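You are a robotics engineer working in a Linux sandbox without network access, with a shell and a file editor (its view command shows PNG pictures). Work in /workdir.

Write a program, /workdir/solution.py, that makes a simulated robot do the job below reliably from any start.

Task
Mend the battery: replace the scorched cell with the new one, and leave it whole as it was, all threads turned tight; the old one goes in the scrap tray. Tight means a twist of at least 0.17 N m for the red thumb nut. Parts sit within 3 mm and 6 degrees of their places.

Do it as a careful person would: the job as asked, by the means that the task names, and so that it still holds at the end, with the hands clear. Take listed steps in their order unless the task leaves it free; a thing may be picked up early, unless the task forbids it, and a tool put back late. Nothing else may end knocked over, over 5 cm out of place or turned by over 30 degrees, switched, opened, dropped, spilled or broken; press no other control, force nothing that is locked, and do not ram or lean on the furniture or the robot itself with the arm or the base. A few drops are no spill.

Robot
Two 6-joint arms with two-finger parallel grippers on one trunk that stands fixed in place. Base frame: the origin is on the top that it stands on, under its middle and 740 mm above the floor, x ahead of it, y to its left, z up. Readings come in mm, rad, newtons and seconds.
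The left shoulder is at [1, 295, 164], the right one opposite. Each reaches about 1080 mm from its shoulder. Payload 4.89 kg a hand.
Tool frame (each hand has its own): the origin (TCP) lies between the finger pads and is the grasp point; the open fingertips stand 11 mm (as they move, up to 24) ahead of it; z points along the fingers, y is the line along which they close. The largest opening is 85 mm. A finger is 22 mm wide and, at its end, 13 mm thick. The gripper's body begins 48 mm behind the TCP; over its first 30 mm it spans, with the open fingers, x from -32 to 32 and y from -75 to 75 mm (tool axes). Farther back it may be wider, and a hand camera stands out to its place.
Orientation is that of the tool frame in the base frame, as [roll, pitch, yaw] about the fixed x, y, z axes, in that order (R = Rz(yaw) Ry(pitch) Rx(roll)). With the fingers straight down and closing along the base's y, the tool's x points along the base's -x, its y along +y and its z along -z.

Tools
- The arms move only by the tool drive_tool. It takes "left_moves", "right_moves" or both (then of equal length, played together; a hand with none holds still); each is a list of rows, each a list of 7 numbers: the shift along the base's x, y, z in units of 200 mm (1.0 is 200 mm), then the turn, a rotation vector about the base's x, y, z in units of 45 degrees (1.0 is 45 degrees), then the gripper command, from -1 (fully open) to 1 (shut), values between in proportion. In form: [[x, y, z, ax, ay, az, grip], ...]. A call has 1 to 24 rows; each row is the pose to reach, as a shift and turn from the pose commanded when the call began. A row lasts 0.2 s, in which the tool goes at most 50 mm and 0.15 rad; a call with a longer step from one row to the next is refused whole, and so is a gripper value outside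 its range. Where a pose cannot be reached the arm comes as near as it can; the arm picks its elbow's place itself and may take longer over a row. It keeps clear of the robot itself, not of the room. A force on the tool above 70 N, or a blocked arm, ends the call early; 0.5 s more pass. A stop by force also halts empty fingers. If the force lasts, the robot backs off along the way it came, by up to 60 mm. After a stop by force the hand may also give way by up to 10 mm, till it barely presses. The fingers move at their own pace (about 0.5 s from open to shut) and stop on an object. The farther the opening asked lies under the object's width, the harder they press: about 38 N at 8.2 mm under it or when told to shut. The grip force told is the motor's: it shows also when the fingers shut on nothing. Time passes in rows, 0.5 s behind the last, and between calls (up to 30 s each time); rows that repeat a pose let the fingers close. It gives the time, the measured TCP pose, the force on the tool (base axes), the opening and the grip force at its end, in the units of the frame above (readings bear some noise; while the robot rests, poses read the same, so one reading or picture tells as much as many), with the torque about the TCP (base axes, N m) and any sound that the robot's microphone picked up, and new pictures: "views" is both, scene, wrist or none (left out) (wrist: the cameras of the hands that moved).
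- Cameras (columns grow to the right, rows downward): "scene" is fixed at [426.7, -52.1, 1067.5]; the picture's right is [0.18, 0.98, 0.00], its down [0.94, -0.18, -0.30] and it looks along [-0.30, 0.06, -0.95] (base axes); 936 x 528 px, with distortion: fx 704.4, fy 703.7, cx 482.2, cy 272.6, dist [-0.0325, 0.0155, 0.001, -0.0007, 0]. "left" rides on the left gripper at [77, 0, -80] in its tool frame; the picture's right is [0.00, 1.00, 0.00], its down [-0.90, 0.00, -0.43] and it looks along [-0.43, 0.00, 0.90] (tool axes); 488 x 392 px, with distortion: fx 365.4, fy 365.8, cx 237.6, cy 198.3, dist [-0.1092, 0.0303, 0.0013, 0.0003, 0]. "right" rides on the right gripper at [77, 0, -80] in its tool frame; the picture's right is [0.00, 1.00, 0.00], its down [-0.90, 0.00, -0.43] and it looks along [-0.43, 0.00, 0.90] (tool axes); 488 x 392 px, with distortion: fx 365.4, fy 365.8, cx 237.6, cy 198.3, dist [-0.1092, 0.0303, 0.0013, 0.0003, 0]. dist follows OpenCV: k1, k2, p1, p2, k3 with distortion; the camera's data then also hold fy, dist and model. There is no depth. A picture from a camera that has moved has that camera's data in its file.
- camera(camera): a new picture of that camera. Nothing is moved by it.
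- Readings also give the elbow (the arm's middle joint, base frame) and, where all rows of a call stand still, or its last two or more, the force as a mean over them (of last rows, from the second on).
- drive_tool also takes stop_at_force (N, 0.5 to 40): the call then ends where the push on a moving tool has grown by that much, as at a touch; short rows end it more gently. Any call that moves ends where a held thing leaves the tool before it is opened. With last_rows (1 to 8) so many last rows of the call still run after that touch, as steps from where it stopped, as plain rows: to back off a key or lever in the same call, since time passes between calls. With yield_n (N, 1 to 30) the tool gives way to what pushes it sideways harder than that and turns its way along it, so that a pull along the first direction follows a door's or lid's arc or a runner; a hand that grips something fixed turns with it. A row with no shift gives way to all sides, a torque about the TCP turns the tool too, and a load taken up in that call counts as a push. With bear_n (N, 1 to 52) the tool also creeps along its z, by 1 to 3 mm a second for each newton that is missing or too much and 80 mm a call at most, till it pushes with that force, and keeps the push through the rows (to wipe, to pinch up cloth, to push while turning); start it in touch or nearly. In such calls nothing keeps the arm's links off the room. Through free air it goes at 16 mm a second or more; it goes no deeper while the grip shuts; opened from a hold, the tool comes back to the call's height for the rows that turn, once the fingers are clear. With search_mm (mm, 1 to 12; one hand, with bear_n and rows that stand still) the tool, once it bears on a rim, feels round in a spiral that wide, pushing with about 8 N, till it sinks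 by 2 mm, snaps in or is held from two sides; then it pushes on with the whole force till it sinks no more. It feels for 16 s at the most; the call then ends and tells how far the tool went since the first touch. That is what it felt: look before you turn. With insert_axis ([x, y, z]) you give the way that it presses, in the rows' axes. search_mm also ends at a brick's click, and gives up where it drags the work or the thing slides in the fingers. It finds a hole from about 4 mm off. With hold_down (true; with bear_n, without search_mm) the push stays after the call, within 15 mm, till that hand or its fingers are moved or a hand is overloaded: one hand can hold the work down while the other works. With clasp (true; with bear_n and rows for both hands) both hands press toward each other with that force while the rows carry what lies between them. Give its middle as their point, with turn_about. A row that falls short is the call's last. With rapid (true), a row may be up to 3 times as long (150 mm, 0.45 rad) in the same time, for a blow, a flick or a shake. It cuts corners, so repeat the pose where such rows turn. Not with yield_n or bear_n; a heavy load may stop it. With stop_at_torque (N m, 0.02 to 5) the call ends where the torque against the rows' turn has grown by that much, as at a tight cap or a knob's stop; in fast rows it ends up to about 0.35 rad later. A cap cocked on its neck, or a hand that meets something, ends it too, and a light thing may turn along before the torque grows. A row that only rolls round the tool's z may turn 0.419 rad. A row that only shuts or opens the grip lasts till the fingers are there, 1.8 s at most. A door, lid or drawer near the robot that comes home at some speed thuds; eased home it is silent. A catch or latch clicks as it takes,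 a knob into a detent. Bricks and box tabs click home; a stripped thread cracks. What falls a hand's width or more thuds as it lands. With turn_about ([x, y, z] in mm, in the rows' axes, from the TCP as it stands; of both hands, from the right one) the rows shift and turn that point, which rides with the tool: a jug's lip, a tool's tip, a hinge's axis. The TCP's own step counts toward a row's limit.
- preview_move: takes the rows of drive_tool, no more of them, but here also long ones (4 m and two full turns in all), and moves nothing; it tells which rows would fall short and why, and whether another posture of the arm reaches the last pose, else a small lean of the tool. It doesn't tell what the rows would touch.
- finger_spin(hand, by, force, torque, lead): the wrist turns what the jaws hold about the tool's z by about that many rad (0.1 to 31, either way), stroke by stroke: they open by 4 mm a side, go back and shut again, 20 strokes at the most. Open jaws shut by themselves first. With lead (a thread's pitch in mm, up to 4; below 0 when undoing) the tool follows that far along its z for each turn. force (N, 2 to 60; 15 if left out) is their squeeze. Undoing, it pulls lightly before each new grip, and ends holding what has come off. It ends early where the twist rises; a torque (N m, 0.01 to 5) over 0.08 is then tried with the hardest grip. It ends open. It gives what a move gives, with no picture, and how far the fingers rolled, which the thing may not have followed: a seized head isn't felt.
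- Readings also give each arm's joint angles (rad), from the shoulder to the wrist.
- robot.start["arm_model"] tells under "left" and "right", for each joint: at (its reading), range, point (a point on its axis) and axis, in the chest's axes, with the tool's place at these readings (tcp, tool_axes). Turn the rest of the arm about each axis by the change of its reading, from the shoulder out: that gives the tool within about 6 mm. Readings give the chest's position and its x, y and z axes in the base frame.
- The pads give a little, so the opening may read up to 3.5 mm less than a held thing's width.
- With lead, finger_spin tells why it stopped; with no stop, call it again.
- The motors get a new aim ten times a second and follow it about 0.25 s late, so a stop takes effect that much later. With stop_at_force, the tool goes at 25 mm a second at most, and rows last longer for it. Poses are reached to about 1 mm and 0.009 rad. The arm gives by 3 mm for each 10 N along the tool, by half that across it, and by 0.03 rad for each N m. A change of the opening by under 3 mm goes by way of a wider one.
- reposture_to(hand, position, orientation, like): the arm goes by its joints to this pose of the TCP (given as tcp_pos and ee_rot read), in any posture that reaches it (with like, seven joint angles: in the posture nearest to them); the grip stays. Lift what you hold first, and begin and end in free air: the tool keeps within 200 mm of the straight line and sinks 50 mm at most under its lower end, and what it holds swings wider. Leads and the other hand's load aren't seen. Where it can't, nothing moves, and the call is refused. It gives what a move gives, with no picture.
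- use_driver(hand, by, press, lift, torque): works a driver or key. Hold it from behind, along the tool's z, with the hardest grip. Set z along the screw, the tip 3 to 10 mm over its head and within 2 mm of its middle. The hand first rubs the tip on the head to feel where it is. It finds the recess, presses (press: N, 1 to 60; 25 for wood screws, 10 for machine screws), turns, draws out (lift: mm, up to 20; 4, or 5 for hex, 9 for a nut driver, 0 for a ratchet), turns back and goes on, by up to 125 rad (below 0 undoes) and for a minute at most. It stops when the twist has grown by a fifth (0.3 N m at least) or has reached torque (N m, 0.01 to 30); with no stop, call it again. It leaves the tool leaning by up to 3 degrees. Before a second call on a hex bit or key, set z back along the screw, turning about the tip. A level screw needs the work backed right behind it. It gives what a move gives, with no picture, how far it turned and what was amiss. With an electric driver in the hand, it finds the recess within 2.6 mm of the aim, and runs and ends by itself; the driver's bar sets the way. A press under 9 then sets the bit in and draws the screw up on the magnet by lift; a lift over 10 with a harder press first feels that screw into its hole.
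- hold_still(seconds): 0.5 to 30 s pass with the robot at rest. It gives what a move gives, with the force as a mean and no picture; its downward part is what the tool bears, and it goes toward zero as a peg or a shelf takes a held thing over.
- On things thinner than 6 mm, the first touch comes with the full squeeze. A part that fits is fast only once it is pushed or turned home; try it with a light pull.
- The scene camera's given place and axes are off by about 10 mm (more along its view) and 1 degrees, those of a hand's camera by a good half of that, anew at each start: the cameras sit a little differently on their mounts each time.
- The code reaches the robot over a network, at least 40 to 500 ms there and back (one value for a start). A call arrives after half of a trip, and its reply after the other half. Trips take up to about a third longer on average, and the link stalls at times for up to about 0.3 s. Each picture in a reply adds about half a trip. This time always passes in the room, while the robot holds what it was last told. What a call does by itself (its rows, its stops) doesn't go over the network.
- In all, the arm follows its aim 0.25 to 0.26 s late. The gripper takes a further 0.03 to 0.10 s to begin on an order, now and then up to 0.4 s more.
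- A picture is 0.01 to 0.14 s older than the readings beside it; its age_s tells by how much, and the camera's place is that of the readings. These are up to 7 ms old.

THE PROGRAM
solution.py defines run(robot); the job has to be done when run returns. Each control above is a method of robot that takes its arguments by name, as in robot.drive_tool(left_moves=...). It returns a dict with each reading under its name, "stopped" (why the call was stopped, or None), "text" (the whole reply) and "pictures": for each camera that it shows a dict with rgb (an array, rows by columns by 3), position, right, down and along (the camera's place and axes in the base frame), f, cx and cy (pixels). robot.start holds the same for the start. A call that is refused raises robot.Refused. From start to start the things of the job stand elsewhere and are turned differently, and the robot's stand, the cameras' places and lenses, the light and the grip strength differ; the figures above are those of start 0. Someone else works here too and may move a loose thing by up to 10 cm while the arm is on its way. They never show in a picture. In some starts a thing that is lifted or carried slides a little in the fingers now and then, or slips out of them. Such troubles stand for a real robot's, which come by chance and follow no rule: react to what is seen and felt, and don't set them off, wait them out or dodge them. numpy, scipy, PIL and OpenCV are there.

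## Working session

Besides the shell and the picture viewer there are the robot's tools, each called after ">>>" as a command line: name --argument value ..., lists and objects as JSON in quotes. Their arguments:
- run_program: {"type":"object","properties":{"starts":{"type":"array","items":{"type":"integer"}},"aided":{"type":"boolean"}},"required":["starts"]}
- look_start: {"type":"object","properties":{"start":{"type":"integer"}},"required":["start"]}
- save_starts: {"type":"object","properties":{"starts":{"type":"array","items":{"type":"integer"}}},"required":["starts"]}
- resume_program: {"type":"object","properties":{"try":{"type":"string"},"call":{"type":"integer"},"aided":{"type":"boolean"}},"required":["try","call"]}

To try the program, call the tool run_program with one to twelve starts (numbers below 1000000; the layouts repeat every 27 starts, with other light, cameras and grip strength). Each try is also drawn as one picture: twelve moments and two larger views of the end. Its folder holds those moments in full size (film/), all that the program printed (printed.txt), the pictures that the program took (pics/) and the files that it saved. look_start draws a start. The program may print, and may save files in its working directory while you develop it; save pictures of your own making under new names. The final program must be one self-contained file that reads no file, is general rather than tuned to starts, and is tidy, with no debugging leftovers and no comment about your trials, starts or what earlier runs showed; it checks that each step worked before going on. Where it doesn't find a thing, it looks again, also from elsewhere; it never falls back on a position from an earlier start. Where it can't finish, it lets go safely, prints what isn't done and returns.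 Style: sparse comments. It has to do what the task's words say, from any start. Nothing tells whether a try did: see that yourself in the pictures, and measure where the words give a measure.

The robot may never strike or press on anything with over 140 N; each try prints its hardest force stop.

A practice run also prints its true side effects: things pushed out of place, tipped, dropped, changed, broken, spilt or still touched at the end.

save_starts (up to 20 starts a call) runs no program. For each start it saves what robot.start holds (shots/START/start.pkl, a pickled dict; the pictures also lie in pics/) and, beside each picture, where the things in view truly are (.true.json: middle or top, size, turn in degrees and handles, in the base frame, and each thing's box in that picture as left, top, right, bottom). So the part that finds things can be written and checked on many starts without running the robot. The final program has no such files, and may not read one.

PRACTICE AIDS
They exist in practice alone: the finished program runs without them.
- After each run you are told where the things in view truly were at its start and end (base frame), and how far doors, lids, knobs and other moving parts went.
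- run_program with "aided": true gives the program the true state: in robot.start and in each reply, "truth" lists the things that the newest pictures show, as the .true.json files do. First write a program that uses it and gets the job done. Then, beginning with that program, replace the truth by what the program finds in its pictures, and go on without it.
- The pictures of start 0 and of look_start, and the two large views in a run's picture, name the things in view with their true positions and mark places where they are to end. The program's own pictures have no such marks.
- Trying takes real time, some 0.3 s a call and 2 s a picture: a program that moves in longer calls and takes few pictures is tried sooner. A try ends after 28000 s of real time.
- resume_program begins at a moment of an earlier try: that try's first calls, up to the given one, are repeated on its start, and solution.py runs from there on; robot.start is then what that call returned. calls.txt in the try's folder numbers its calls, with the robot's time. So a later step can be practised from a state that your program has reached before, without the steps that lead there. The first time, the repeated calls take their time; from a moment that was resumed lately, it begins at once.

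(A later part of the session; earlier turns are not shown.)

```bash
cd /workdir; ls; wc -l src/*.py; cat src/e_job.py
```

```text
__pycache__
base.py
build.sh
dev.py
ed.py
lg.sh
mkres.py
mont.py
pics
runs
shots
solution.py
src
start0
util.py
v
  239 src/a_motion.py
  226 src/b_vision.py
  342 src/c_scene.py
  346 src/d_hand.py
  430 src/e_job.py
  118 src/z_dev.py
 1701 total


STROKE = 76.0
RISE_PER_STROKE = STROKE / 360
THREAD_LENGTH = 6.2
NUT_GRIP_HEIGHT, NUT_OPEN, NUT_LIGHT_GRIP = 15.0, 32.5, 20.8
SOCKET_OPEN = 27.0
TIGHT_AIM, TIGHT_AT_SLIP = 0.22, 0.185
LEANS, SHORT_SHIFTS, LONG_SHIFTS = (0, 20, -20, 40, -40), (0, 6, -6, 10, -10), (0, 10, -10, 22, -22, 32, -32)


def grasp_at(thing, point, r, depth):
    """The tool pose with the point `depth` ahead of the TCP, raised if the fingers would touch down."""
    floor = corners(placed(thing.solids, thing.pose))[:, 2].min()
    tool = Pose(point - depth * r.apply(UP), r)
    return keep_tips_over(tool, thing.span(tool), floor)


class Job(Hand):
    def __init__(self, robot):
        super().__init__(robot)
        self.socket = self.socket_yaw = None
        self.socket_shift = 0.0

    def by_turn(self, poses):
        return sorted(poses, key=lambda pose: abs(hand_yaw(pose) - hand_yaw(self.arm.pose)) + abs(hand_yaw(pose) + 100))

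    def end_grasps(self, thing, leans=(0,), shift=0.0):
        """Grasps on the upper end of a round thing that stands."""
        axis = thing.pose.axis(2) * np.sign(thing.pose.axis(2)[2])
        is_nut = thing in self.scene.nuts
        for lean in leans:
            point = thing.pose.p + axis * (0 if is_nut else 20)
            depth = NUT_GRIP_HEIGHT if is_nut else 17.5 - lean / 6
            turns = {(yaw, side * lean) for yaw in YAWS for side in (1, -1)}
            grasps = [grasp_at(thing, point, swing(UP, axis) * hand_down(yaw, tilt, yaw), depth) for yaw, tilt in turns]
            yield from self.by_turn(grasp.shifted(grasp.axis(0) * shift) for grasp in grasps)

    def side_grasps(self, thing, line, leans, shifts):
        """Grasps on a round thing that lies. They close across the line, and lean and are shifted along it."""
        toward = bearing(line)
        for lean, shift, side in itertools.product(leans, shifts, (180, 0)):
            grasp = grasp_at(thing, thing.pose.p + shift * line, hand_down(toward + side, lean, toward), 12)
            if -272 < hand_yaw(grasp) < 25:
                yield grasp
                if not lean:
                    yield grasp.shifted(UP * 5)

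    def handle_grasps(self):
        lid = self.scene.lid
        yaw = self.across_pack() - self.scene.pack.yaw
        return [lid.pose * Pose([0, 0, 30.5], hand_down(yaw + turn)) for turn in (0, 180)]

    def across_pack(self):
        """The hand's yaw at which the fingers close along the pack's x."""
        return (self.scene.pack.yaw + 90 + 200) % 180 - 200

    def kinds_of_grasps(self, thing):
        """Lists of grasps on a round thing however it rests: across it, then by its two ends."""
        axis = thing.pose.axis(2)
        if abs(axis[2]) > 0.85:
            yield [grasp for shift in (0, 7, -7) for grasp in self.end_grasps(thing, (0, 20, 35, 50), shift)]
        elif thing in self.scene.nuts:
            yield list(self.side_grasps(thing, unit(axis * FLAT), LEANS, SHORT_SHIFTS))
        else:
            yield list(self.side_grasps(thing, axis, LEANS, LONG_SHIFTS))
        if abs(axis[2]) < 0.25:
            yield list(self.side_grasps(thing, unit(np.cross(UP, axis)), LEANS, SHORT_SHIFTS))

    def pick_anyhow(self, thing):
        for remedy in (self.shift_left, functools.partial(self.draw_clear, thing)):
            if any(self.pick(thing, grasps) for grasps in self.kinds_of_grasps(thing)):
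                return
            remedy()
        raise Trouble(f"the {thing.name} was out of reach")

    def tipping_grasps(self, thing):
        """Grasps, each with the thing's orientation once the hand has swung it toward upright."""
        axis, r = thing.pose.axis(2), thing.pose.r
        if axis[2] < -0.85:
            return [(grasp, nearest_rest(tip_over(-90, bearing(-grasp.axis(2))) * r))
                    for grasp in self.end_grasps(thing, (45,))]
        half = np.degrees(np.arccos(axis[2])) / 2
        grasps = self.side_grasps(thing, axis, (half, half - 10, half + 10), (0,) if thing in self.scene.nuts else LONG_SHIFTS)
        return [(grasp, swing(axis, UP) * r) for grasp in grasps]

    def plan(self, thing, moves):
        """The first of the moves, each a grasp and places to put the thing at, that the arm can do; or None."""
        obstacles = self.scene.obstacles(thing)
        clear = (move for move in moves if self.is_clear(move[0], thing.span(move[0]) + 9, obstacles))
        for grasp, places in itertools.islice(clear, 40):
            if self.route(grasp):
                hold, gap = grasp.inv() * thing.pose, thing.span(grasp) + 14
                goal, _ = self.choose(tool_poses(places(), hold, gap), gap, thing)
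                if goal:
                    return grasp, goal * hold
        return None

    def tipping_plan(self, thing):
        return self.plan(thing, ((grasp, functools.partial(self.places, thing, r)) for grasp, r in self.tipping_grasps(thing)))

    def tipping_places(self, thing):
        """A few places, not all facing the same way, from which the thing could be tipped."""
        start, found = thing.pose, []
        for pose in self.places(thing, nearest_rest(start.r), range(-180, 180, 45)):
            if len(found) < 4 and all((pose.r * other.r.inv()).magnitude() > 0.1 for other in found):
                thing.pose = pose
                found += [pose] if self.tipping_plan(thing) else []
        thing.pose = start
        return found

    def restage(self, thing):
        """One step toward having a round thing upright at a handy place."""
        plan = None
        if thing.pose.axis(2)[2] < 0.85:
            plan = self.tipping_plan(thing)
            if not plan and (places := self.tipping_places(thing)):
                for grasps in self.kinds_of_grasps(thing):
                    plan = plan or self.plan(thing, ((grasp, places.copy) for grasp in grasps))
        if plan and self.pick(thing, [plan[0]]):
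            self.set_down([plan[1]])
        else:
            self.pick_anyhow(thing)
            self.set_down()

    def fitting_grasps(self, thing):
        """Grasps from straight above, with which the thing can be put into its place."""
        if thing is self.scene.new:
            return list(self.end_grasps(thing, shift=self.socket_shift))
        plain = list(self.end_grasps(thing))
        return plain + [grasp.shifted(UP * 5) for grasp in plain]

    def make_handy(self, thing):
        for _ in range(5):
            self.find(thing)
            near_left = np.linalg.norm(thing.pose.p - self.left.base) < LEFT_ROOM
            if thing.upright and not near_left and self.choose(self.fitting_grasps(thing), thing.width + 9, thing)[0]:
                return
            self.restage(thing)
        raise Trouble(f"the {thing.name} could not be stood upright")

    def take_upright(self, thing):
        self.make_handy(thing)
        if not self.pick(thing, self.fitting_grasps(thing)):
            raise Trouble(f"the {thing.name} is out of reach")

    def strokes(self, direction, grip, rise):
        """Twice: open, roll back, grip and turn. The stroke is short, to keep off the lid's handle."""
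        pose, steps = self.arm.pose, []
        for _ in range(2):
            steps += [(pose.spun(-direction * STROKE * f), NUT_OPEN) for f in (0, 0.3, 0.6, 0.9, 1)]
            steps.append((steps[-1][0], grip))
            pose = pose.shifted(UP * rise)
            steps += [(pose.spun(-direction * STROKE * f), grip) for f in (0.75, 0.5, 0.25, 0, 0)]
        self.arm.play(steps)

    def nut_grasp(self, seat, height, direction):
        """The hand's pose on a nut at the end of a stroke."""
        return Pose(seat.p + UP * (height + NUT_GRIP_HEIGHT), hand_down(self.across_pack() + direction * STROKE / 2))

    def unscrew(self, nut, seat):
        height = float(np.clip(nut.pose.p[2] - seat.p[2], 0, THREAD_LENGTH))
        if not self.reach_round(nut, [self.nut_grasp(seat, height, 1)], [NUT_OPEN]):
            raise Trouble("the nut is out of reach")
        for _ in range(6):
            for _ in range(max(2, round((THREAD_LENGTH - height) / RISE_PER_STROKE / 2) + 1)):
                rise = RISE_PER_STROKE * (height < THREAD_LENGTH)
                self.strokes(1, SHUT, rise)
                height += 2 * rise
            if abs(self.arm.gap - nut.width) > 4:
                break
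            if self.draw_up(nut, Pose([0, 0, NUT_GRIP_HEIGHT], FLIP), 16):
                return
        self.arm.set_gap(NUT_OPEN)
        raise Trouble("the nut does not come off")

    def run_down(self, seat):
        """Turn the nut on with a grip so light that it slips once the nut bears."""
        start = self.nut_grasp(seat, THREAD_LENGTH, -1)
        self.arm.move(start)
        self.arm.settle(start)
        for _ in range(round(THREAD_LENGTH / RISE_PER_STROKE / 2)):
            self.strokes(-1, NUT_LIGHT_GRIP, -RISE_PER_STROKE)
            if self.arm.gap < NUT_LIGHT_GRIP + 1.2:
                break
        self.arm.set_gap(NUT_OPEN)

    def tighten(self, nut, seat):
        """Turn on in small steps with the hardest grip, till the nut holds enough twist."""
        start, peaks = self.nut_grasp(seat, 0, 1), [0.0]
        while len(peaks) < 9 and peaks[-1] < TIGHT_AIM and min(peaks[-2:]) < TIGHT_AT_SLIP:
            self.arm.move(start)
            self.arm.settle(start)
            self.grip(nut)
            twists, turned, peak = [0.0] * 4, 0.0, 0.0
            while turned < STROKE - 3 and peak < TIGHT_AIM:
                step = min(4.0 if max(twists[-2:]) > 0.06 else 8.0, STROKE - turned)
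                self.arm.move(self.arm.pose.spun(-step), turn_step=8.5)
                twists.append(self.arm.read("wrist_torque")[2])
                turned, peak = turned + step, max(peak, np.mean(twists[-4:]))
            self.arm.set_gap(NUT_OPEN)
            peaks.append(peak)
        if peaks[-1] < TIGHT_AT_SLIP:
            raise Trouble("the nut does not become tight")
        print(f"The nut holds {peaks[-1]:.2f} N m.")

    def is_on(self, thing, seat, height):
        offset = thing.pose.p - seat.p
        return np.linalg.norm(offset * FLAT) < 3.5 and abs(offset[2]) < height and thing.pose.axis(2)[2] > 0.97

    def survey(self, again):
        scene, views = self.scene, []
        self.park_left(LEFT_AHEAD)
        scene.lid.pose = scene.pack = None
        for lookout in LOOKOUTS[::-1] if again else LOOKOUTS:
            if (len(views) < 2 or not scene.lid.pose) and (view := self.look_out(lookout)):
                views.append(view)
                sighting = scene.sight(scene.lid, view)
                scene.lid.pose = scene.lid.pose or (sighting and sighting[1])
        if not scene.lid.pose:
            raise Trouble("the pack was not found")
        for yaw in (0, -70, -140):
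            if self.travel([Pose(scene.lid.pose.p + UP * rise, hand_down(yaw)) for rise in (95, 140)]):
                views.append(self.look())
        scene.calibrate(self.eye, views)
        for thing in (scene.tray, scene.stand, scene.new):
            sightings = [sighting for view in views if (sighting := scene.sight(thing, view))]
            thing.pose = max(sightings, key=lambda sighting: sighting[0])[1] if sightings else None
        for view in views:
            scene.note_bare(view)
        for _, spot in scene.free_spots(scene.lid, scene.lid.pose.r, scene.pack.p, self.keep_off)[:1]:
            scene.kept_for_lid = placed(scene.lid.solids, spot)

    def get_new_cell_ready(self, again):
        self.make_handy(self.scene.new)
        self.park_left(LEFT_OUT)

    def take_nut_off(self, index, again):
        nut, seat = self.scene.nuts[index], self.scene.pack * NUT_SEATS[index]
        if again:
            self.find(nut)
        if self.is_on(nut, seat, 12):
            self.unscrew(nut, seat)
        elif self.scene.over_pack(nut.pose.p, 10):
            self.pick_anyhow(nut)
        else:
            return
        self.set_down()

    def take_lid_off(self, again):
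        lid = self.scene.lid
        if again:
            self.find(lid)
            if not self.scene.over_pack(lid.pose.p, 75):
                return
        if not self.pick(lid, self.handle_grasps(), rise=28):
            raise Trouble("the lid's handle is out of reach")
        self.set_down(self.places(lid, self.scene.pack.r, (0, 90, -90)))

    def inspect_cells(self, again):
        scene, views = self.scene, []
        for yaw in (-30, -120) if again else (-60, 0):
            if self.travel([Pose(scene.pack.p + UP * z, hand_down(yaw)) for z in (160, 200)]):
                views.append(self.look())
        if not views:
            raise Trouble("the cells cannot be seen")
        self.socket = scene.pack * scene.pick_out_scorched(views)
        obstacles = scene.obstacles(scene.old)

        def merit(choice):
            room = self.clearance(self.socket_grasp(*choice), SOCKET_OPEN, obstacles)
            return min(room, 3) - 0.1 * abs(choice[1]) - 0.005 * abs(choice[0] + 100)

        self.socket_yaw, self.socket_shift = max(itertools.product(range(-250, 1, 5), (0, -2, 2, -4, 4)), key=merit)

    def socket_grasp(self, yaw, shift):
        return Pose(self.socket.p + 37.5 * UP + shift * heading(yaw), hand_down(yaw))

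    def in_tray(self):
        return np.all(np.abs(self.scene.tray.pose.to_local(self.scene.old.pose.p)) < (44, 59, 45))

    def tray_spots(self):
        """Poses of the held cell in the tray: in the middle if the arm can, else off it or leaning."""
        old, tray, now = self.scene.old, self.scene.tray, self.arm.pose * self.hold
        lies = abs(now.axis(2)[2]) < 0.85
        spins = [bearing(tray.pose.axis(1)) - bearing(now.axis(2)) + turn for turn in (0, 180)] if lies else [
            yaw - hand_yaw(self.arm.pose) for yaw in (-90, -30, -150)]
        offsets = sorted(itertools.product((0, -20, 20), (0, -20, 20)), key=lambda xy: abs(xy[0]) + abs(xy[1]))
        for lean, offset, spin in itertools.product((0, 12, 24), offsets[:5] if lies else offsets, spins):
            r = tip_over(lean, bearing(HUB - tray.pose.p) + 35) * about_z(spin) * now.r
            yield Pose(tray.pose.to_world([*offset, 0]) * FLAT + UP * (4 + old.rest_height(r)), r)

    def scrap_old_cell(self, again):
        old, tray = self.scene.old, self.scene.tray
        self.park_left(LEFT_OUT)
        self.find(tray)
        if again and self.socket_holds(old):
            old.pose = self.socket
        elif again:
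            self.find(old)
        if self.in_tray():
            return
        if self.is_on(old, self.socket, 10):
            old.pose = self.socket
            grasp = self.socket_grasp(self.socket_yaw, self.socket_shift)
            if not self.pick(old, [grasp], [SOCKET_OPEN], rise=24, confirm=False):
                raise Trouble("the scorched cell is out of reach")
        else:
            self.pick_anyhow(old)
        gap = round(self.arm.gap) + 12
        goal = self.carry_over(self.tray_spots(), gap)
        self.confirm(tray)
        self.lower(goal, gap)
        if self.measure(old) and not self.in_tray():
            raise Trouble("the scorched cell is not in the tray")

    def socket_holds(self, cell):
        if not self.travel([Pose(self.socket.p + UP * 105, hand_down(yaw)) for yaw in (0, -30, -60, -90)]):
            raise Trouble("the socket cannot be seen")
        view = self.look()
        green, ring = view.share("green", [CELL_TOP.at(self.socket)]), view.share("red", [CELL_RING.at(self.socket)])
        return (green > 0.25) == (cell is self.scene.new) and (ring > 0.25) == self.scene.plus_up

    def put_new_cell_in(self, again):
        new = self.scene.new
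        if not (again and self.socket_holds(new)):
            self.take_upright(new)
            self.insert([self.standing(self.socket, self.socket_yaw)], 16, SOCKET_OPEN)
            if not self.socket_holds(new):
                raise Trouble("the new cell does not sit in its socket")
        new.pose = self.socket

    def put_lid_on(self, again):
        lid, seat = self.scene.lid, self.scene.pack * LID_SEAT
        self.find(lid)
        if not self.lid_is_on():
            if not self.pick(lid, self.handle_grasps(), rise=28 if self.scene.over_pack(lid.pose.p) else 8):
                self.shift_left()
                raise Trouble("the lid's handle is out of reach")
            self.insert([seat], 24, lid.width + 16)
            if not (self.measure(lid) and self.lid_is_on()):
                raise Trouble("the lid does not sit on the pack")

    def lid_is_on(self):
        lid = self.scene.lid
        return self.is_on(lid, self.scene.pack * LID_SEAT, 2.5) and lid.pose.axis(0) @ self.scene.pack.axis(0) > 0.99

    def seat_of(self, index):
        return self.scene.pack * NUT_SEATS[index]

    def put_nut_on(self, index, again):
        nut, seat = self.scene.nuts[index], self.seat_of(index)
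        if again:
            self.find(nut)
            if self.is_on(nut, seat, 2):
                return self.retighten(index, False)
            if self.is_on(nut, seat, 12):
                self.unscrew(nut, seat)
                self.set_down()
        self.take_upright(nut)
        on_thread = seat.shifted(UP * THREAD_LENGTH)
        self.insert([self.standing(on_thread, self.across_pack() + STROKE / 2)], 11, NUT_OPEN)
        self.run_down(seat)
        nut.pose = seat
        if not (self.measure(nut) and self.is_on(nut, seat, 2)):
            raise Trouble("the nut has not run down")
        self.retighten(index, False)

    def retighten(self, index, again):
        nut, seat = self.scene.nuts[index], self.seat_of(index)
        nut.pose = seat
        if not self.reach_round(nut, [self.nut_grasp(seat, 0, 1)], [NUT_OPEN], confirm=False):
            raise Trouble("the nut is out of reach")
        self.tighten(nut, seat)

    def withdraw(self, again):
        if not self.travel([Pose(HUB + [40, -60, 300], hand_down(-90))]):
            raise Trouble("the hand cannot withdraw")

    def steps(self):
        partial = functools.partial
        return [("find the pack", self.survey),
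                ("get the new cell ready", self.get_new_cell_ready),
                ("take the first nut off", partial(self.take_nut_off, 0)),
                ("take the second nut off", partial(self.take_nut_off, 1)),
                ("take the lid off", self.take_lid_off),
                ("find the scorched cell", self.inspect_cells),
                ("put the scorched cell in the scrap tray", self.scrap_old_cell),
                ("put the new cell in", self.put_new_cell_in),
                ("put the lid on", self.put_lid_on),
                ("screw the first nut tight", partial(self.put_nut_on, 0)),
                ("screw the second nut tight", partial(self.put_nut_on, 1)),
                ("check the first nut again", partial(self.retighten, 0)),
                ("withdraw the hand", self.withdraw)]

    def attempt(self, step):
        for count in range(9):
            try:
                if count:
                    self.recover()
                return step(count > 0)
            except Trouble as trouble:
                print(f"Trouble: {trouble}.")
        raise GiveUp("the step failed again and again")

    def put_straight_down(self):
        if self.held:
            self.arm.feel(-self.arm.pose.p[2], step=4.0)
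            self.release(self.arm.gap + 9)

    def let_go(self):
        self.arm.calls = 0
        for action in (self.recover, self.put_straight_down, functools.partial(self.withdraw, False)):
            try:
                action()
            except (Trouble, GiveUp) as trouble:
                print(f"Trouble: {trouble}.")


def run(robot):
    job = Job(robot)
    steps = job.steps()
    for index, (name, step) in enumerate(steps):
        try:
            job.attempt(step)
        except GiveUp as reason:
            job.let_go()
            print(f"Stopped, as {reason}. Not done: {'; '.join(name for name, _ in steps[index:])}.")
            return
        print(f"Done: {name}.")
```

```bash
cd /workdir; cat src/a_motion.py
```

```text
"""Replace the scorched cell of the battery pack, with the right arm and its hand camera.

Lengths are in mm and angles in degrees, unless a name says otherwise.
"""
import contextlib
import copy
import functools
import itertools

import cv2
import numpy as np
from scipy.optimize import least_squares
from scipy.spatial.transform import Rotation as Rot

UP = np.array([0.0, 0.0, 1.0])
FLAT = np.array([1.0, 1.0, 0.0])
FLIP = Rot.from_euler("x", 180, degrees=True)
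OPEN, SHUT = 85.0, 0.0
MAX_CALLS = 4000


class Trouble(Exception):
    """A step went wrong in a way that a new look and a new attempt may mend."""


class GiveUp(Exception):
    """The job cannot be finished."""


def unit(v):
    return np.asarray(v, float) / max(np.linalg.norm(v), 1e-9)


def heading(deg):
    return np.array([np.cos(np.radians(deg)), np.sin(np.radians(deg)), 0.0])


def bearing(v):
    return np.degrees(np.arctan2(v[1], v[0]))


def about_z(deg):
    return Rot.from_euler("z", deg, degrees=True)


def tip_over(deg, toward):
    return Rot.from_rotvec(heading(toward + 90) * np.radians(deg))


def swing(a, b):
    """The shortest rotation that takes direction a to direction b."""
    axis = np.cross(a, b)
    return Rot.from_rotvec(unit(axis) * np.arctan2(np.linalg.norm(axis), np.dot(a, b)))


def nearest_rest(r):
    """The orientation nearest to r in which a round thing stands on either end or lies."""
    axis = r.apply(UP)
    return swing(axis, unit(axis * (UP if abs(axis[2]) > 0.7 else FLAT))) * r


class Pose:
    def __init__(self, p=(0, 0, 0), r=None):
        self.p = np.array(p, float)
        self.r = Rot.identity() if r is None else r

    def __mul__(self, other):
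        return Pose(self.p + self.r.apply(other.p), self.r * other.r)

    def inv(self):
        return Pose(-self.r.inv().apply(self.p), self.r.inv())

    def to_world(self, points):
        return np.asarray(points, float) @ self.r.as_matrix().T + self.p

    def to_local(self, points):
        return (np.asarray(points, float) - self.p) @ self.r.as_matrix()

    def axis(self, i):
        return self.r.as_matrix()[:, i]

    def shifted(self, d):
        return Pose(self.p + d, self.r)

    def raised_to(self, z):
        return self.shifted(UP * max(z - self.p[2], 0))

    def spun(self, deg):
        return Pose(self.p, about_z(deg) * self.r)

    @property
    def yaw(self):
        return bearing(self.axis(0))


def hand_down(yaw, lean=0.0, toward=0.0):
    """Fingers down, the camera on the side `yaw`, the wrist leaning to the side `toward`."""
    return tip_over(lean, toward) * about_z(yaw) * FLIP


def lean_and_yaw(r):
    """In rad; the yaw is given on the branch that the wrist's last joint can follow."""
    lean = swing(UP, -r.apply(UP))
    yaw = Pose(r=lean.inv() * r).yaw
    return np.append(lean.as_rotvec(), np.radians((yaw + 300) % 360 - 300))


def hand_yaw(pose):
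    return np.degrees(lean_and_yaw(pose.r)[3])


def between(a, b, f):
    v = (1 - f) * lean_and_yaw(a.r) + f * lean_and_yaw(b.r)
    return Pose((1 - f) * a.p + f * b.p, Rot.from_rotvec(v[:3]) * Rot.from_rotvec(UP * v[3]) * FLIP)


def tip_reach(gap):
    """How far the fingertips stand ahead of the TCP at this opening."""
    return float(np.interp(gap, [0, 17, 33, 50, 70, 85], [24.0, 24.4, 23.3, 21.0, 16.5, 11.0]))


class Arm:
    def __init__(self, robot, hand):
        self.robot, self.hand = robot, hand
        self.reply = robot.start
        self.gap_aim = OPEN
        self.hold_gap = None
        self.calls = 0
        self.base = np.array(robot.start["arm_model"][hand]["point"][0]) * FLAT

    def read(self, name):
        return np.array(self.reply[f"{self.hand}_{name}"], float)

    @property
    def pose(self):
        return Pose(self.read("tcp_pos"), Rot.from_euler("xyz", self.read("ee_rot")))

    @property
    def gap(self):
        return float(self.read("finger_gap"))

    def call(self, name, **args):
        self.calls += 1
        if self.calls > MAX_CALLS:
            raise GiveUp("too many attempts")
        try:
            reply = getattr(self.robot, name)(**args)
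        except self.robot.Refused as refusal:
            raise Trouble(f"a move was refused: {refusal}") from None
        if f"{self.hand}_tcp_pos" in reply:
            self.reply = reply
        return reply

    def rows(self, steps):
        start, rows, last = self.pose, [], np.zeros(3)
        for pose, gap in steps:
            turn = (pose.r * start.r.inv()).as_rotvec()
            last = min(turn, turn - 2 * np.pi * unit(turn), key=lambda v: np.linalg.norm(v - last))
            grip = np.clip(1 - 2 * gap / OPEN, -1, 1)
            rows.append([float(v) for v in (*(pose.p - start.p) / 200, *last / (np.pi / 4), grip)])
        return {f"{self.hand}_moves": rows}

    def play(self, steps, **options):
        """Run (pose, gap) rows. Tells whether a stop that was asked for ended them."""
        stopped = self.call("drive_tool", **self.rows(steps), **options)["stopped"]
        self.gap_aim = steps[-1][1]
        if self.hold_gap and abs(self.gap - self.hold_gap) > 1.6:
            raise Trouble("the held thing has slipped")
        if stopped and not options:
            raise Trouble(stopped)
        return bool(stopped)

    def move(self, goal, gap=None, step=40.0, turn_step=8.0, **options):
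        start, gap = self.pose, self.gap_aim if gap is None else gap
        turn = np.degrees(lean_and_yaw(goal.r) - lean_and_yaw(start.r))
        angle = np.linalg.norm(turn[:3]) + abs(turn[3])
        n = int(max(np.linalg.norm(goal.p - start.p) / step, angle / turn_step)) + 1
        shares = [0.4 / n, *(np.arange(1, n) / n), 1 - 0.4 / n, 1.0] if n > 1 else [1.0]
        steps = [(between(start, goal, f), gap) for f in shares]
        for i in range(0, len(steps), 20):
            if self.play(steps[i:i + 20], **options):
                return True
        if np.linalg.norm(self.pose.p - goal.p) > 8:
            raise Trouble("a pose was not reached")
        return False

    def settle(self, goal):
        """Take out the small error with which a pose is reached."""
        for _ in range(3):
            if np.linalg.norm(goal.p - self.pose.p) < 0.6 or np.linalg.norm(self.read("contact_force")) > 5:
                break
            self.move(goal)

    def approach(self, goal):
        if self.feel_to(goal, 5.0, 10.0):
            raise Trouble("the hand met something on its way")

    def feel(self, rise, force=3.0, step=2.0):
        """Go up by `rise`, or down, until something resists; tells whether it did."""
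        return self.feel_to(self.pose.shifted(UP * rise), force, step)

    def feel_to(self, goal, force=3.0, step=2.0):
        """A stop counts only if a second push ends at the same place."""
        last = None
        for _ in range(6):
            if not self.move(goal, step=step, stop_at_force=force):
                return False
            if last is not None and np.linalg.norm(self.pose.p - last) < 1.5:
                break
            last = self.pose.p
        return True

    def set_gap(self, gap):
        self.play([(self.pose, gap)])

    def weight(self):
        self.call("hold_still", seconds=1.0)
        return -self.read("contact_force")[2]

    def can_follow(self, poses):
        legs = zip([self.pose, *poses], poses)
        steps = [(between(a, b, f), self.gap_aim) for a, b in legs for f in (1 / 3, 2 / 3, 1)]
        try:
            return "fall short" not in self.call("preview_move", **self.rows(steps))["text"]
        except Trouble:
            return False

    def turn_aside(self, direction):
        """Swing the arm about its base till the hand is in that direction, high over the table."""
        self.call("hold_still", seconds=0.5)
        start = self.pose
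        offset = (start.p - self.base) * FLAT
        sweep, radius = direction - bearing(offset), np.linalg.norm(offset)
        steps = []
        for f in np.linspace(0, 1, 25)[1:]:
            p = self.base + heading(bearing(offset) + sweep * f) * (radius + (560 - radius) * f)
            p[2] = start.p[2] + (420 - start.p[2]) * min(1, 3 * f)
            steps.append((Pose(p, about_z(sweep * f) * start.r), OPEN))
        self.play(steps)
```

```bash
cd /workdir; cat src/d_hand.py
```

```text
TRAVEL_FLOOR, LOW_FLOOR = 118.0, 55.0
LEFT_AHEAD, LEFT_OUT, LEFT_ROOM = -29.0, 39.0, 335.0
MAX_SLIDE = 20.0
REACH_MARGIN = np.array([-3.0, 0.0, -8.0])
YAWS = np.arange(-255, 1, 15)
LOOKOUTS = [Pose(p, hand_down(yaw)) for p, yaw in (
    ((260, -150, 330), 0), ((260, 150, 330), 0), ((130, 130, 280), -20), ((70, -170, 280), -20),
    ((120, -160, 260), -100), ((220, 10, 280), -180), ((220, 170, 260), -90), ((220, -130, 260), -250))]


def way(poses, count=12):
    return [between(a, b, f) for a, b in zip(poses, poses[1:]) for f in np.linspace(0, 1, count)]


def keep_tips_over(tool, gap, level):
    lowest = tool.to_world(corners(fingers(gap)[::2]))[:, 2].min()
    return tool.shifted(UP * max(level + 1.8 - lowest, 0))


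def tool_poses(targets, hold, gap):
    """Where the tool has to be for the thing that it holds to be at the targets."""
    return (keep_tips_over(target * hold.inv(), gap, 0) for target in targets)


class Hand:
    """The right hand: it looks for things, picks them up and puts them down."""

    def __init__(self, robot):
        self.arm, self.left = Arm(robot, "right"), Arm(robot, "left")
        self.left_side = None
        self.keep_off = [(self.arm.base, 312), (self.left.base, LEFT_ROOM + 12)]
        self.scene = Scene()
        self.eye = self.held = self.hold = self.source = self.doubted = None

    def park_left(self, side):
        if side != self.left_side:
            if self.left_side is not None:
                self.travel([Pose(HUB + 250 * UP, hand_down(-90))])
            self.left.turn_aside(side)
            self.left_side = side

    def shift_left(self):
        self.park_left(LEFT_OUT if self.left_side == LEFT_AHEAD else LEFT_AHEAD)

    def look(self):
        picture = self.arm.call("camera", camera="right")["pictures"]["right"]
        self.eye = self.eye or Eye(picture, self.arm.pose)
        if self.held:
            self.held.pose = self.arm.pose * self.hold
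        return View(self.eye, picture, self.arm.pose, self.arm.gap)

    def elbow_room(self, tool):
        arm = arm_points(tool, self.arm.base)
        if arm is None:
            return -1.0
        anchor = self.scene.pack or self.scene.lid.pose or Pose(HUB)
        return (arm[-1] - anchor.p) @ SIDE_WALL_NORMAL + SIDE_WALL_DISTANCE - 72

    def clearance(self, tool, gap, obstacles):
        if self.elbow_room(tool) < 0:
            return -1.0
        arm = arm_points(tool, self.arm.base)
        points = tool.to_world(hand_points(gap))
        low = points[points[:, 2] < max(135, points[:, 2].min() + 1)]
        room = [points[:, 2].min(), points[:, 0].min() + 110, arm[:, 2].min() - 75]
        for solid in obstacles:
            near, girth = (points, 28) if solid in TRUNK else (low, 70)
            room += [solid.distance(near).min(), solid.distance(arm).min() - girth]
        return min(room)

    def outline(self):
        """Points of the hand and of what it holds, in the tool frame."""
        load = [self.hold.to_world(corners(self.held.solids))] if self.held else []
        return np.vstack([hand_points(20)[::5], *load])

    def route_ends(self, goal, floor):
        """The present pose and the goal, raised till the hand and its load stay over the floor."""
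        start, points = self.arm.pose, self.outline()
        hang = max(-between(start, goal, f).r.apply(points)[:, 2].min() for f in np.linspace(0, 1, 5))
        return [pose.raised_to(floor + hang) for pose in (start, goal)]

    def route(self, goal):
        """Poses that lead up, round the trunk and over the goal, or None."""
        ends, points = self.route_ends(goal, TRAVEL_FLOOR), self.outline()
        in_front = [pose.shifted([max(190 - pose.p[0], 0), 0, 0]) for pose in ends]
        at_hub = [Pose(HUB + UP * (pose.p[2] + 40), pose.r) for pose in ends]
        for via in ([], in_front, at_hub):
            poses = [ends[0], *via, ends[1]]
            room = [min(self.elbow_room(pose), TRUNK[0].distance(pose.to_world(points)).min() - 6) for pose in way(poses)]
            if min(room) > min(room[0], 0) - 1 and self.arm.can_follow([*poses, goal, goal.shifted(REACH_MARGIN)]):
                return poses
        return None

    def low_route(self, goal):
        """Poses that carry the held thing low, past the tall things and not over them, or None."""
        ends, obstacles = self.route_ends(goal, LOW_FLOOR), self.scene.obstacles(self.held)
        if ends[0].p[2] < self.arm.pose.p[2] + 10 or ends[1].p[2] < goal.p[2] + 35:
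            return None
        outside_pack = [end.shifted(45 * unit((end.p - self.scene.pack.p) * FLAT))
                        for end in ends if self.scene.over_pack(end.p)]
        poses = [ends[0], *outside_pack, ends[1]]
        load, steps = self.hold.to_world(self.held.solids[0].surface(6)), way(poses, 20)
        room = [min(self.clearance(pose, round(self.arm.gap), obstacles),
                    *(solid.distance(pose.to_world(load)).min() for solid in obstacles)) for pose in steps]
        wanted = [min(16, *(room[i] + 0.15 * np.linalg.norm(pose.p - steps[i].p) for i in (0, -1))) for pose in steps]
        return poses if min(np.subtract(room, wanted)) > -1 and self.arm.can_follow(poses) else None

    def is_clear(self, goal, gap, obstacles):
        return all(self.clearance(goal.shifted(UP * h), gap, obstacles) > 1 for h in (0, 20, 45))

    def choose(self, goals, gap, but=None):
        """The first goal that is clear and within reach, with the route to it."""
        obstacles = self.scene.obstacles(but or self.held)
        for goal in itertools.islice((goal for goal in goals if self.is_clear(goal, gap, obstacles)), 90):
            route = self.route(goal)
            if route:
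                return goal, route
        return None, []

    def travel(self, goals, gap=OPEN, but=None):
        """Go over the first goal that will do, and give it."""
        goal, route = self.choose(goals, gap, but)
        if goal and self.held:
            route = self.low_route(goal) or route
        for pose in route:
            keep = self.held or pose is route[0]
            turn = (pose.r * self.arm.pose.r.inv()).magnitude()
            if np.linalg.norm(pose.p - self.arm.pose.p) > 2 or turn > 0.03 or not (keep or gap == self.arm.gap_aim):
                self.arm.move(pose, None if keep else gap)
        return goal

    def look_out(self, lookout):
        """A view from the lookout, or from as near to it as the arm can come; or None."""
        inward = unit((HUB - lookout.p) * FLAT)
        return self.travel([lookout.shifted(inward * aside) for aside in (0, 40, 80, 120)]) and self.look()

    def vantages(self, thing, used):
        """Poses to look at the thing from, away from the camera places used, the best first."""
        point = thing.pose.p
        height = max(point[2] + 85, 200 if thing is self.scene.tray else 145)
        poses = [Pose(point * FLAT + unit((HUB - point) * FLAT) * aside + UP * (height + 0.6 * aside), hand_down(yaw))
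                 for aside in (0, 45, 90) for yaw in YAWS[1::2]]
        leaning = [hand_down(*turn) for turn in itertools.product(YAWS[1::3], (25, 45), range(-90, 136, 45))]
        poses += [Pose(point - 160 * r.apply(UP), r) for r in leaning]
        obstacles = self.scene.obstacles(thing)
        marks = thing.pose.to_world(thing.solids[0].shape[::9] * 0.7)

        def cost(pose):
            camera = pose * self.eye.mount
            rays = np.linspace(marks, camera.p, 25)[2:]
            blocked = np.any([solid.distance(rays.reshape(-1, 3)) < 1 for solid in obstacles], axis=0)
            off_axis = np.degrees(np.arccos(unit(camera.to_local(point))[2]))
            spread = min([120, *(np.linalg.norm(camera.p - p) for p in used)])
            return (300 * blocked.reshape(rays.shape[:2]).any(0).mean() + 5 * max(off_axis - 12, 0) + pose.p[2]
                    + 400 * (1 + pose.axis(2)[2]) - 0.7 * spread + 0.25 * abs(hand_yaw(pose) - hand_yaw(self.arm.pose)))

        fresh = [pose for pose in poses if all(np.linalg.norm((pose * self.eye.mount).p - p) > 60 for p in used)]
        return sorted(fresh, key=cost)

    def measure(self, thing):
        """Look closely, from two sides, where the thing is thought to be. Tells whether it is about there."""
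        sightings, used = [], []
        while len(used) < 4 and len(used) - len(sightings) < 2 and self.travel(self.vantages(thing, used)):
            view = self.look()
            used.append(view.camera.p)
            sighting = self.scene.sight(thing, view, self.held)
            if sighting:
                thing.pose = sighting[1]
                sightings.append(sighting)
                if len(sightings) > 1 and self.scene.locate(thing, sightings[-2:]):
                    return True
        return False

    def find(self, thing):
        if thing.pose and self.measure(thing):
            return
        for _ in range(2):
            for lookout in LOOKOUTS:
                thing.pose = None
                view = self.look_out(lookout)
                sighting = view and self.scene.sight(thing, view, self.held, 0.5)
                if sighting:
                    thing.pose = sighting[1]
                    if self.measure(thing):
                        return
            self.shift_left()
        thing.pose = None
        raise Trouble(f"the {thing.name} was not found")

    def confirm(self, thing):
        """Make sure at the last moment that nobody has moved the thing since it was measured."""
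        if self.doubted is not None and np.linalg.norm(self.doubted - thing.pose.p) < 3:
            return
        view = self.look()
        visible = view.open & ~view.cover(self.scene.hiding(thing, self.held))
        if view.seen_share(placed(thing.solids, thing.pose), visible) > 0.4:
            pose = self.scene.refit(thing, view, thing.slack(thing.pose, 0), held=self.held)
            if not pose or np.linalg.norm(pose.p - thing.pose.p) > (8 if thing is self.scene.tray else 3.5):
                self.doubted = thing.pose.p
                raise Trouble(f"the {thing.name} is not where it was")

    def reach_round(self, thing, grasps, gaps, confirm=True):
        """Bring the open fingers round the thing with the first grasp that will do, and give it."""
        for gap in gaps:
            grasp = self.travel(grasps, gap, thing)
            if grasp:
                rise = corners(placed(thing.solids, thing.pose))[:, 2].max() + 8 - grasp.to_world(hand_points(gap))[:, 2].min()
                above = grasp.shifted(UP * rise)
                self.arm.approach(above)
                self.arm.settle(above)
                if confirm:
                    self.confirm(thing)
                if not self.arm.feel_to(grasp, 4.5, 4.0):
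                    self.arm.settle(grasp)
                elif self.arm.pose.p[2] > grasp.p[2] + 2.5:
                    raise Trouble(f"the fingers met something at the {thing.name}")
                return grasp
        return None

    def grip(self, thing):
        width = thing.span(self.arm.pose)
        self.arm.set_gap(SHUT)
        if abs(self.arm.gap - width) > 4:
            self.arm.set_gap(max(self.arm.gap, width) + 8)
            raise Trouble(f"the fingers missed the {thing.name}")

    def draw_up(self, thing, hold, rise):
        """Lift the gripped thing gently; if it does not come, put it back. Tells whether it came."""
        start = self.arm.pose
        stuck = self.arm.feel(3.5, force=8.0, step=1.2) or self.arm.weight() > 2.2
        if stuck or self.arm.feel(rise - 3.5, force=4.5, step=4.0):
            self.arm.move(start, step=2, stop_at_force=12)
            return False
        self.held, self.hold, self.source = thing, hold, thing.pose
        self.arm.hold_gap = self.arm.gap
        return True

    def pick(self, thing, grasps, gaps=None, rise=8.0, confirm=True):
        """Tells whether any of the grasps would do."""
        gaps = gaps or [thing.span(grasp) + room for grasp in grasps[:1] for room in (16, 9)]
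        grasp = self.reach_round(thing, grasps, gaps, confirm)
        if grasp:
            self.grip(thing)
            if not self.draw_up(thing, grasp.inv() * thing.pose, rise):
                self.arm.set_gap(gaps[-1])
                raise Trouble(f"the {thing.name} is stuck")
            if (shift := self.scene.off_rim(thing)).any():
                self.arm.feel_to(self.arm.pose.shifted(shift), 4.5)
        return bool(grasp)

    def draw_clear(self, thing):
        """Press the shut fingertips on a thing that is hemmed in, and draw it toward more room."""
        obstacles = self.scene.obstacles(thing)
        top = corners(placed(thing.solids, thing.pose))[:, 2].max()
        turns = [hand_down(yaw) for yaw in YAWS] + [
            hand_down(yaw, lean, yaw + side) for lean in (20, 40) for yaw in YAWS[::2] for side in (0, 180)]
        presses = [keep_tips_over(Pose(thing.pose.p - tip_reach(0) * r.apply(UP), r), SHUT, top - 1.8) for r in turns]
        presses = [press for press in presses if self.clearance(press, SHUT, obstacles) > 1]
        for shift in self.scene.ways_out(thing)[:6]:
            press = self.travel([press for press in presses if all(
                self.clearance(press.shifted(shift * f), SHUT, obstacles) > 1 for f in (0.5, 1))], SHUT, thing)
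            if press:
                self.arm.approach(press.shifted(UP * 8))
                if self.arm.feel(-14):
                    self.arm.play([(self.arm.pose.shifted(shift * f), SHUT) for f in np.linspace(0, 1, 12)], bear_n=4)
                    thing.pose = thing.pose.shifted(shift)
                return

    def carry_over(self, targets, gap):
        """Bring the held thing over the first target that will do, and give the tool's pose for it."""
        goal = self.travel(tool_poses(targets, self.hold, gap), gap)
        if not goal:
            raise Trouble(f"no way to the {self.held.name}'s place")
        return goal

    def release(self, gap):
        self.held.pose = self.arm.pose * self.hold
        self.held = self.arm.hold_gap = None
        self.arm.set_gap(gap)

    def lower(self, goal, gap):
        self.arm.approach(goal.shifted(UP * (MAX_SLIDE + 4)))
        if not self.arm.feel_to(goal.shifted(-8 * UP), step=3.0):
            raise Trouble(f"the {self.held.name} did not come to rest")
        self.release(gap)

    def places(self, thing, r, spins=range(-180, 180, 30)):
        """Poses on the bare table for the thing, turned by r and by one of the spins, the best first."""
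        near = (thing.pose.p + self.scene.pack.p) / 2
        spots = [(cost + 0.6 * abs(spin), pose) for spin in spins
                 for cost, pose in self.scene.free_spots(thing, about_z(spin) * r, near, self.keep_off)]
        return [pose for _, pose in sorted(spots, key=lambda spot: spot[0])]

    def set_down(self, targets=(), gap=None):
        """Put the held thing on the first target that will do, else on any free place or back."""
        thing, gap = self.held, gap or round(self.arm.gap) + 14
        anywhere = self.places(thing, nearest_rest(self.source.r))
        for choice in (targets, anywhere, [] if self.scene.over_pack(self.source.p) else [self.source]):
            goal = self.travel(tool_poses(choice, self.hold, gap), gap)
            if goal:
                return self.lower(goal, gap)
        raise Trouble(f"no way to put the {thing.name} down")

    def standing(self, seat, yaw):
        """The pose of the held round thing upright on the seat, with the hand at this yaw."""
        now = self.arm.pose * self.hold
        return Pose(seat.p, about_z(yaw - hand_yaw(self.arm.pose)) * swing(now.axis(2), UP) * now.r)

    def insert(self, targets, depth, gap):
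        """Feel the held thing down past the rim, `depth` over its seat, and let go."""
        for _ in range(3):
            goal = self.carry_over(targets, gap)
            rim = goal.shifted(UP * depth)
            self.arm.approach(rim.shifted(UP * (MAX_SLIDE + 4)))
            if not self.arm.feel_to(rim.shifted(UP * 6), step=4.0):
                self.arm.settle(rim.shifted(UP * 6))
                self.arm.feel_to(goal.shifted(-5 * UP))
            if self.arm.pose.p[2] > goal.p[2] + 2.5:
                self.arm.play([(self.arm.pose, SHUT)] * 2, bear_n=8, search_mm=5)
            if self.arm.pose.p[2] < rim.p[2] - 3:
                return self.release(gap)
            self.back_off()
        raise Trouble(f"the {self.held.name} does not go into its place")

    def back_off(self):
        """Rise out of any contact; what is held fast is let go."""
        rise = min(TRAVEL_FLOOR - self.arm.pose.to_world(self.outline())[:, 2].min(), 28)
        if rise > 5 and self.arm.feel(rise, force=5.0, step=4.0) and self.held:
            self.release(self.arm.gap + 9)
            raise Trouble("the held part is caught")

    def recover(self):
        """Get the hand empty and free."""
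        if self.held:
            thing, self.arm.hold_gap = self.held, None
            with contextlib.suppress(Trouble):
                self.arm.set_gap(SHUT)
            if self.arm.gap < 7:
                self.held, thing.pose = None, Pose(self.arm.pose.p * FLAT + 80 * UP)
            else:
                self.arm.hold_gap = self.arm.gap
        self.back_off()
        if self.held:
            self.set_down(gap=OPEN)
```

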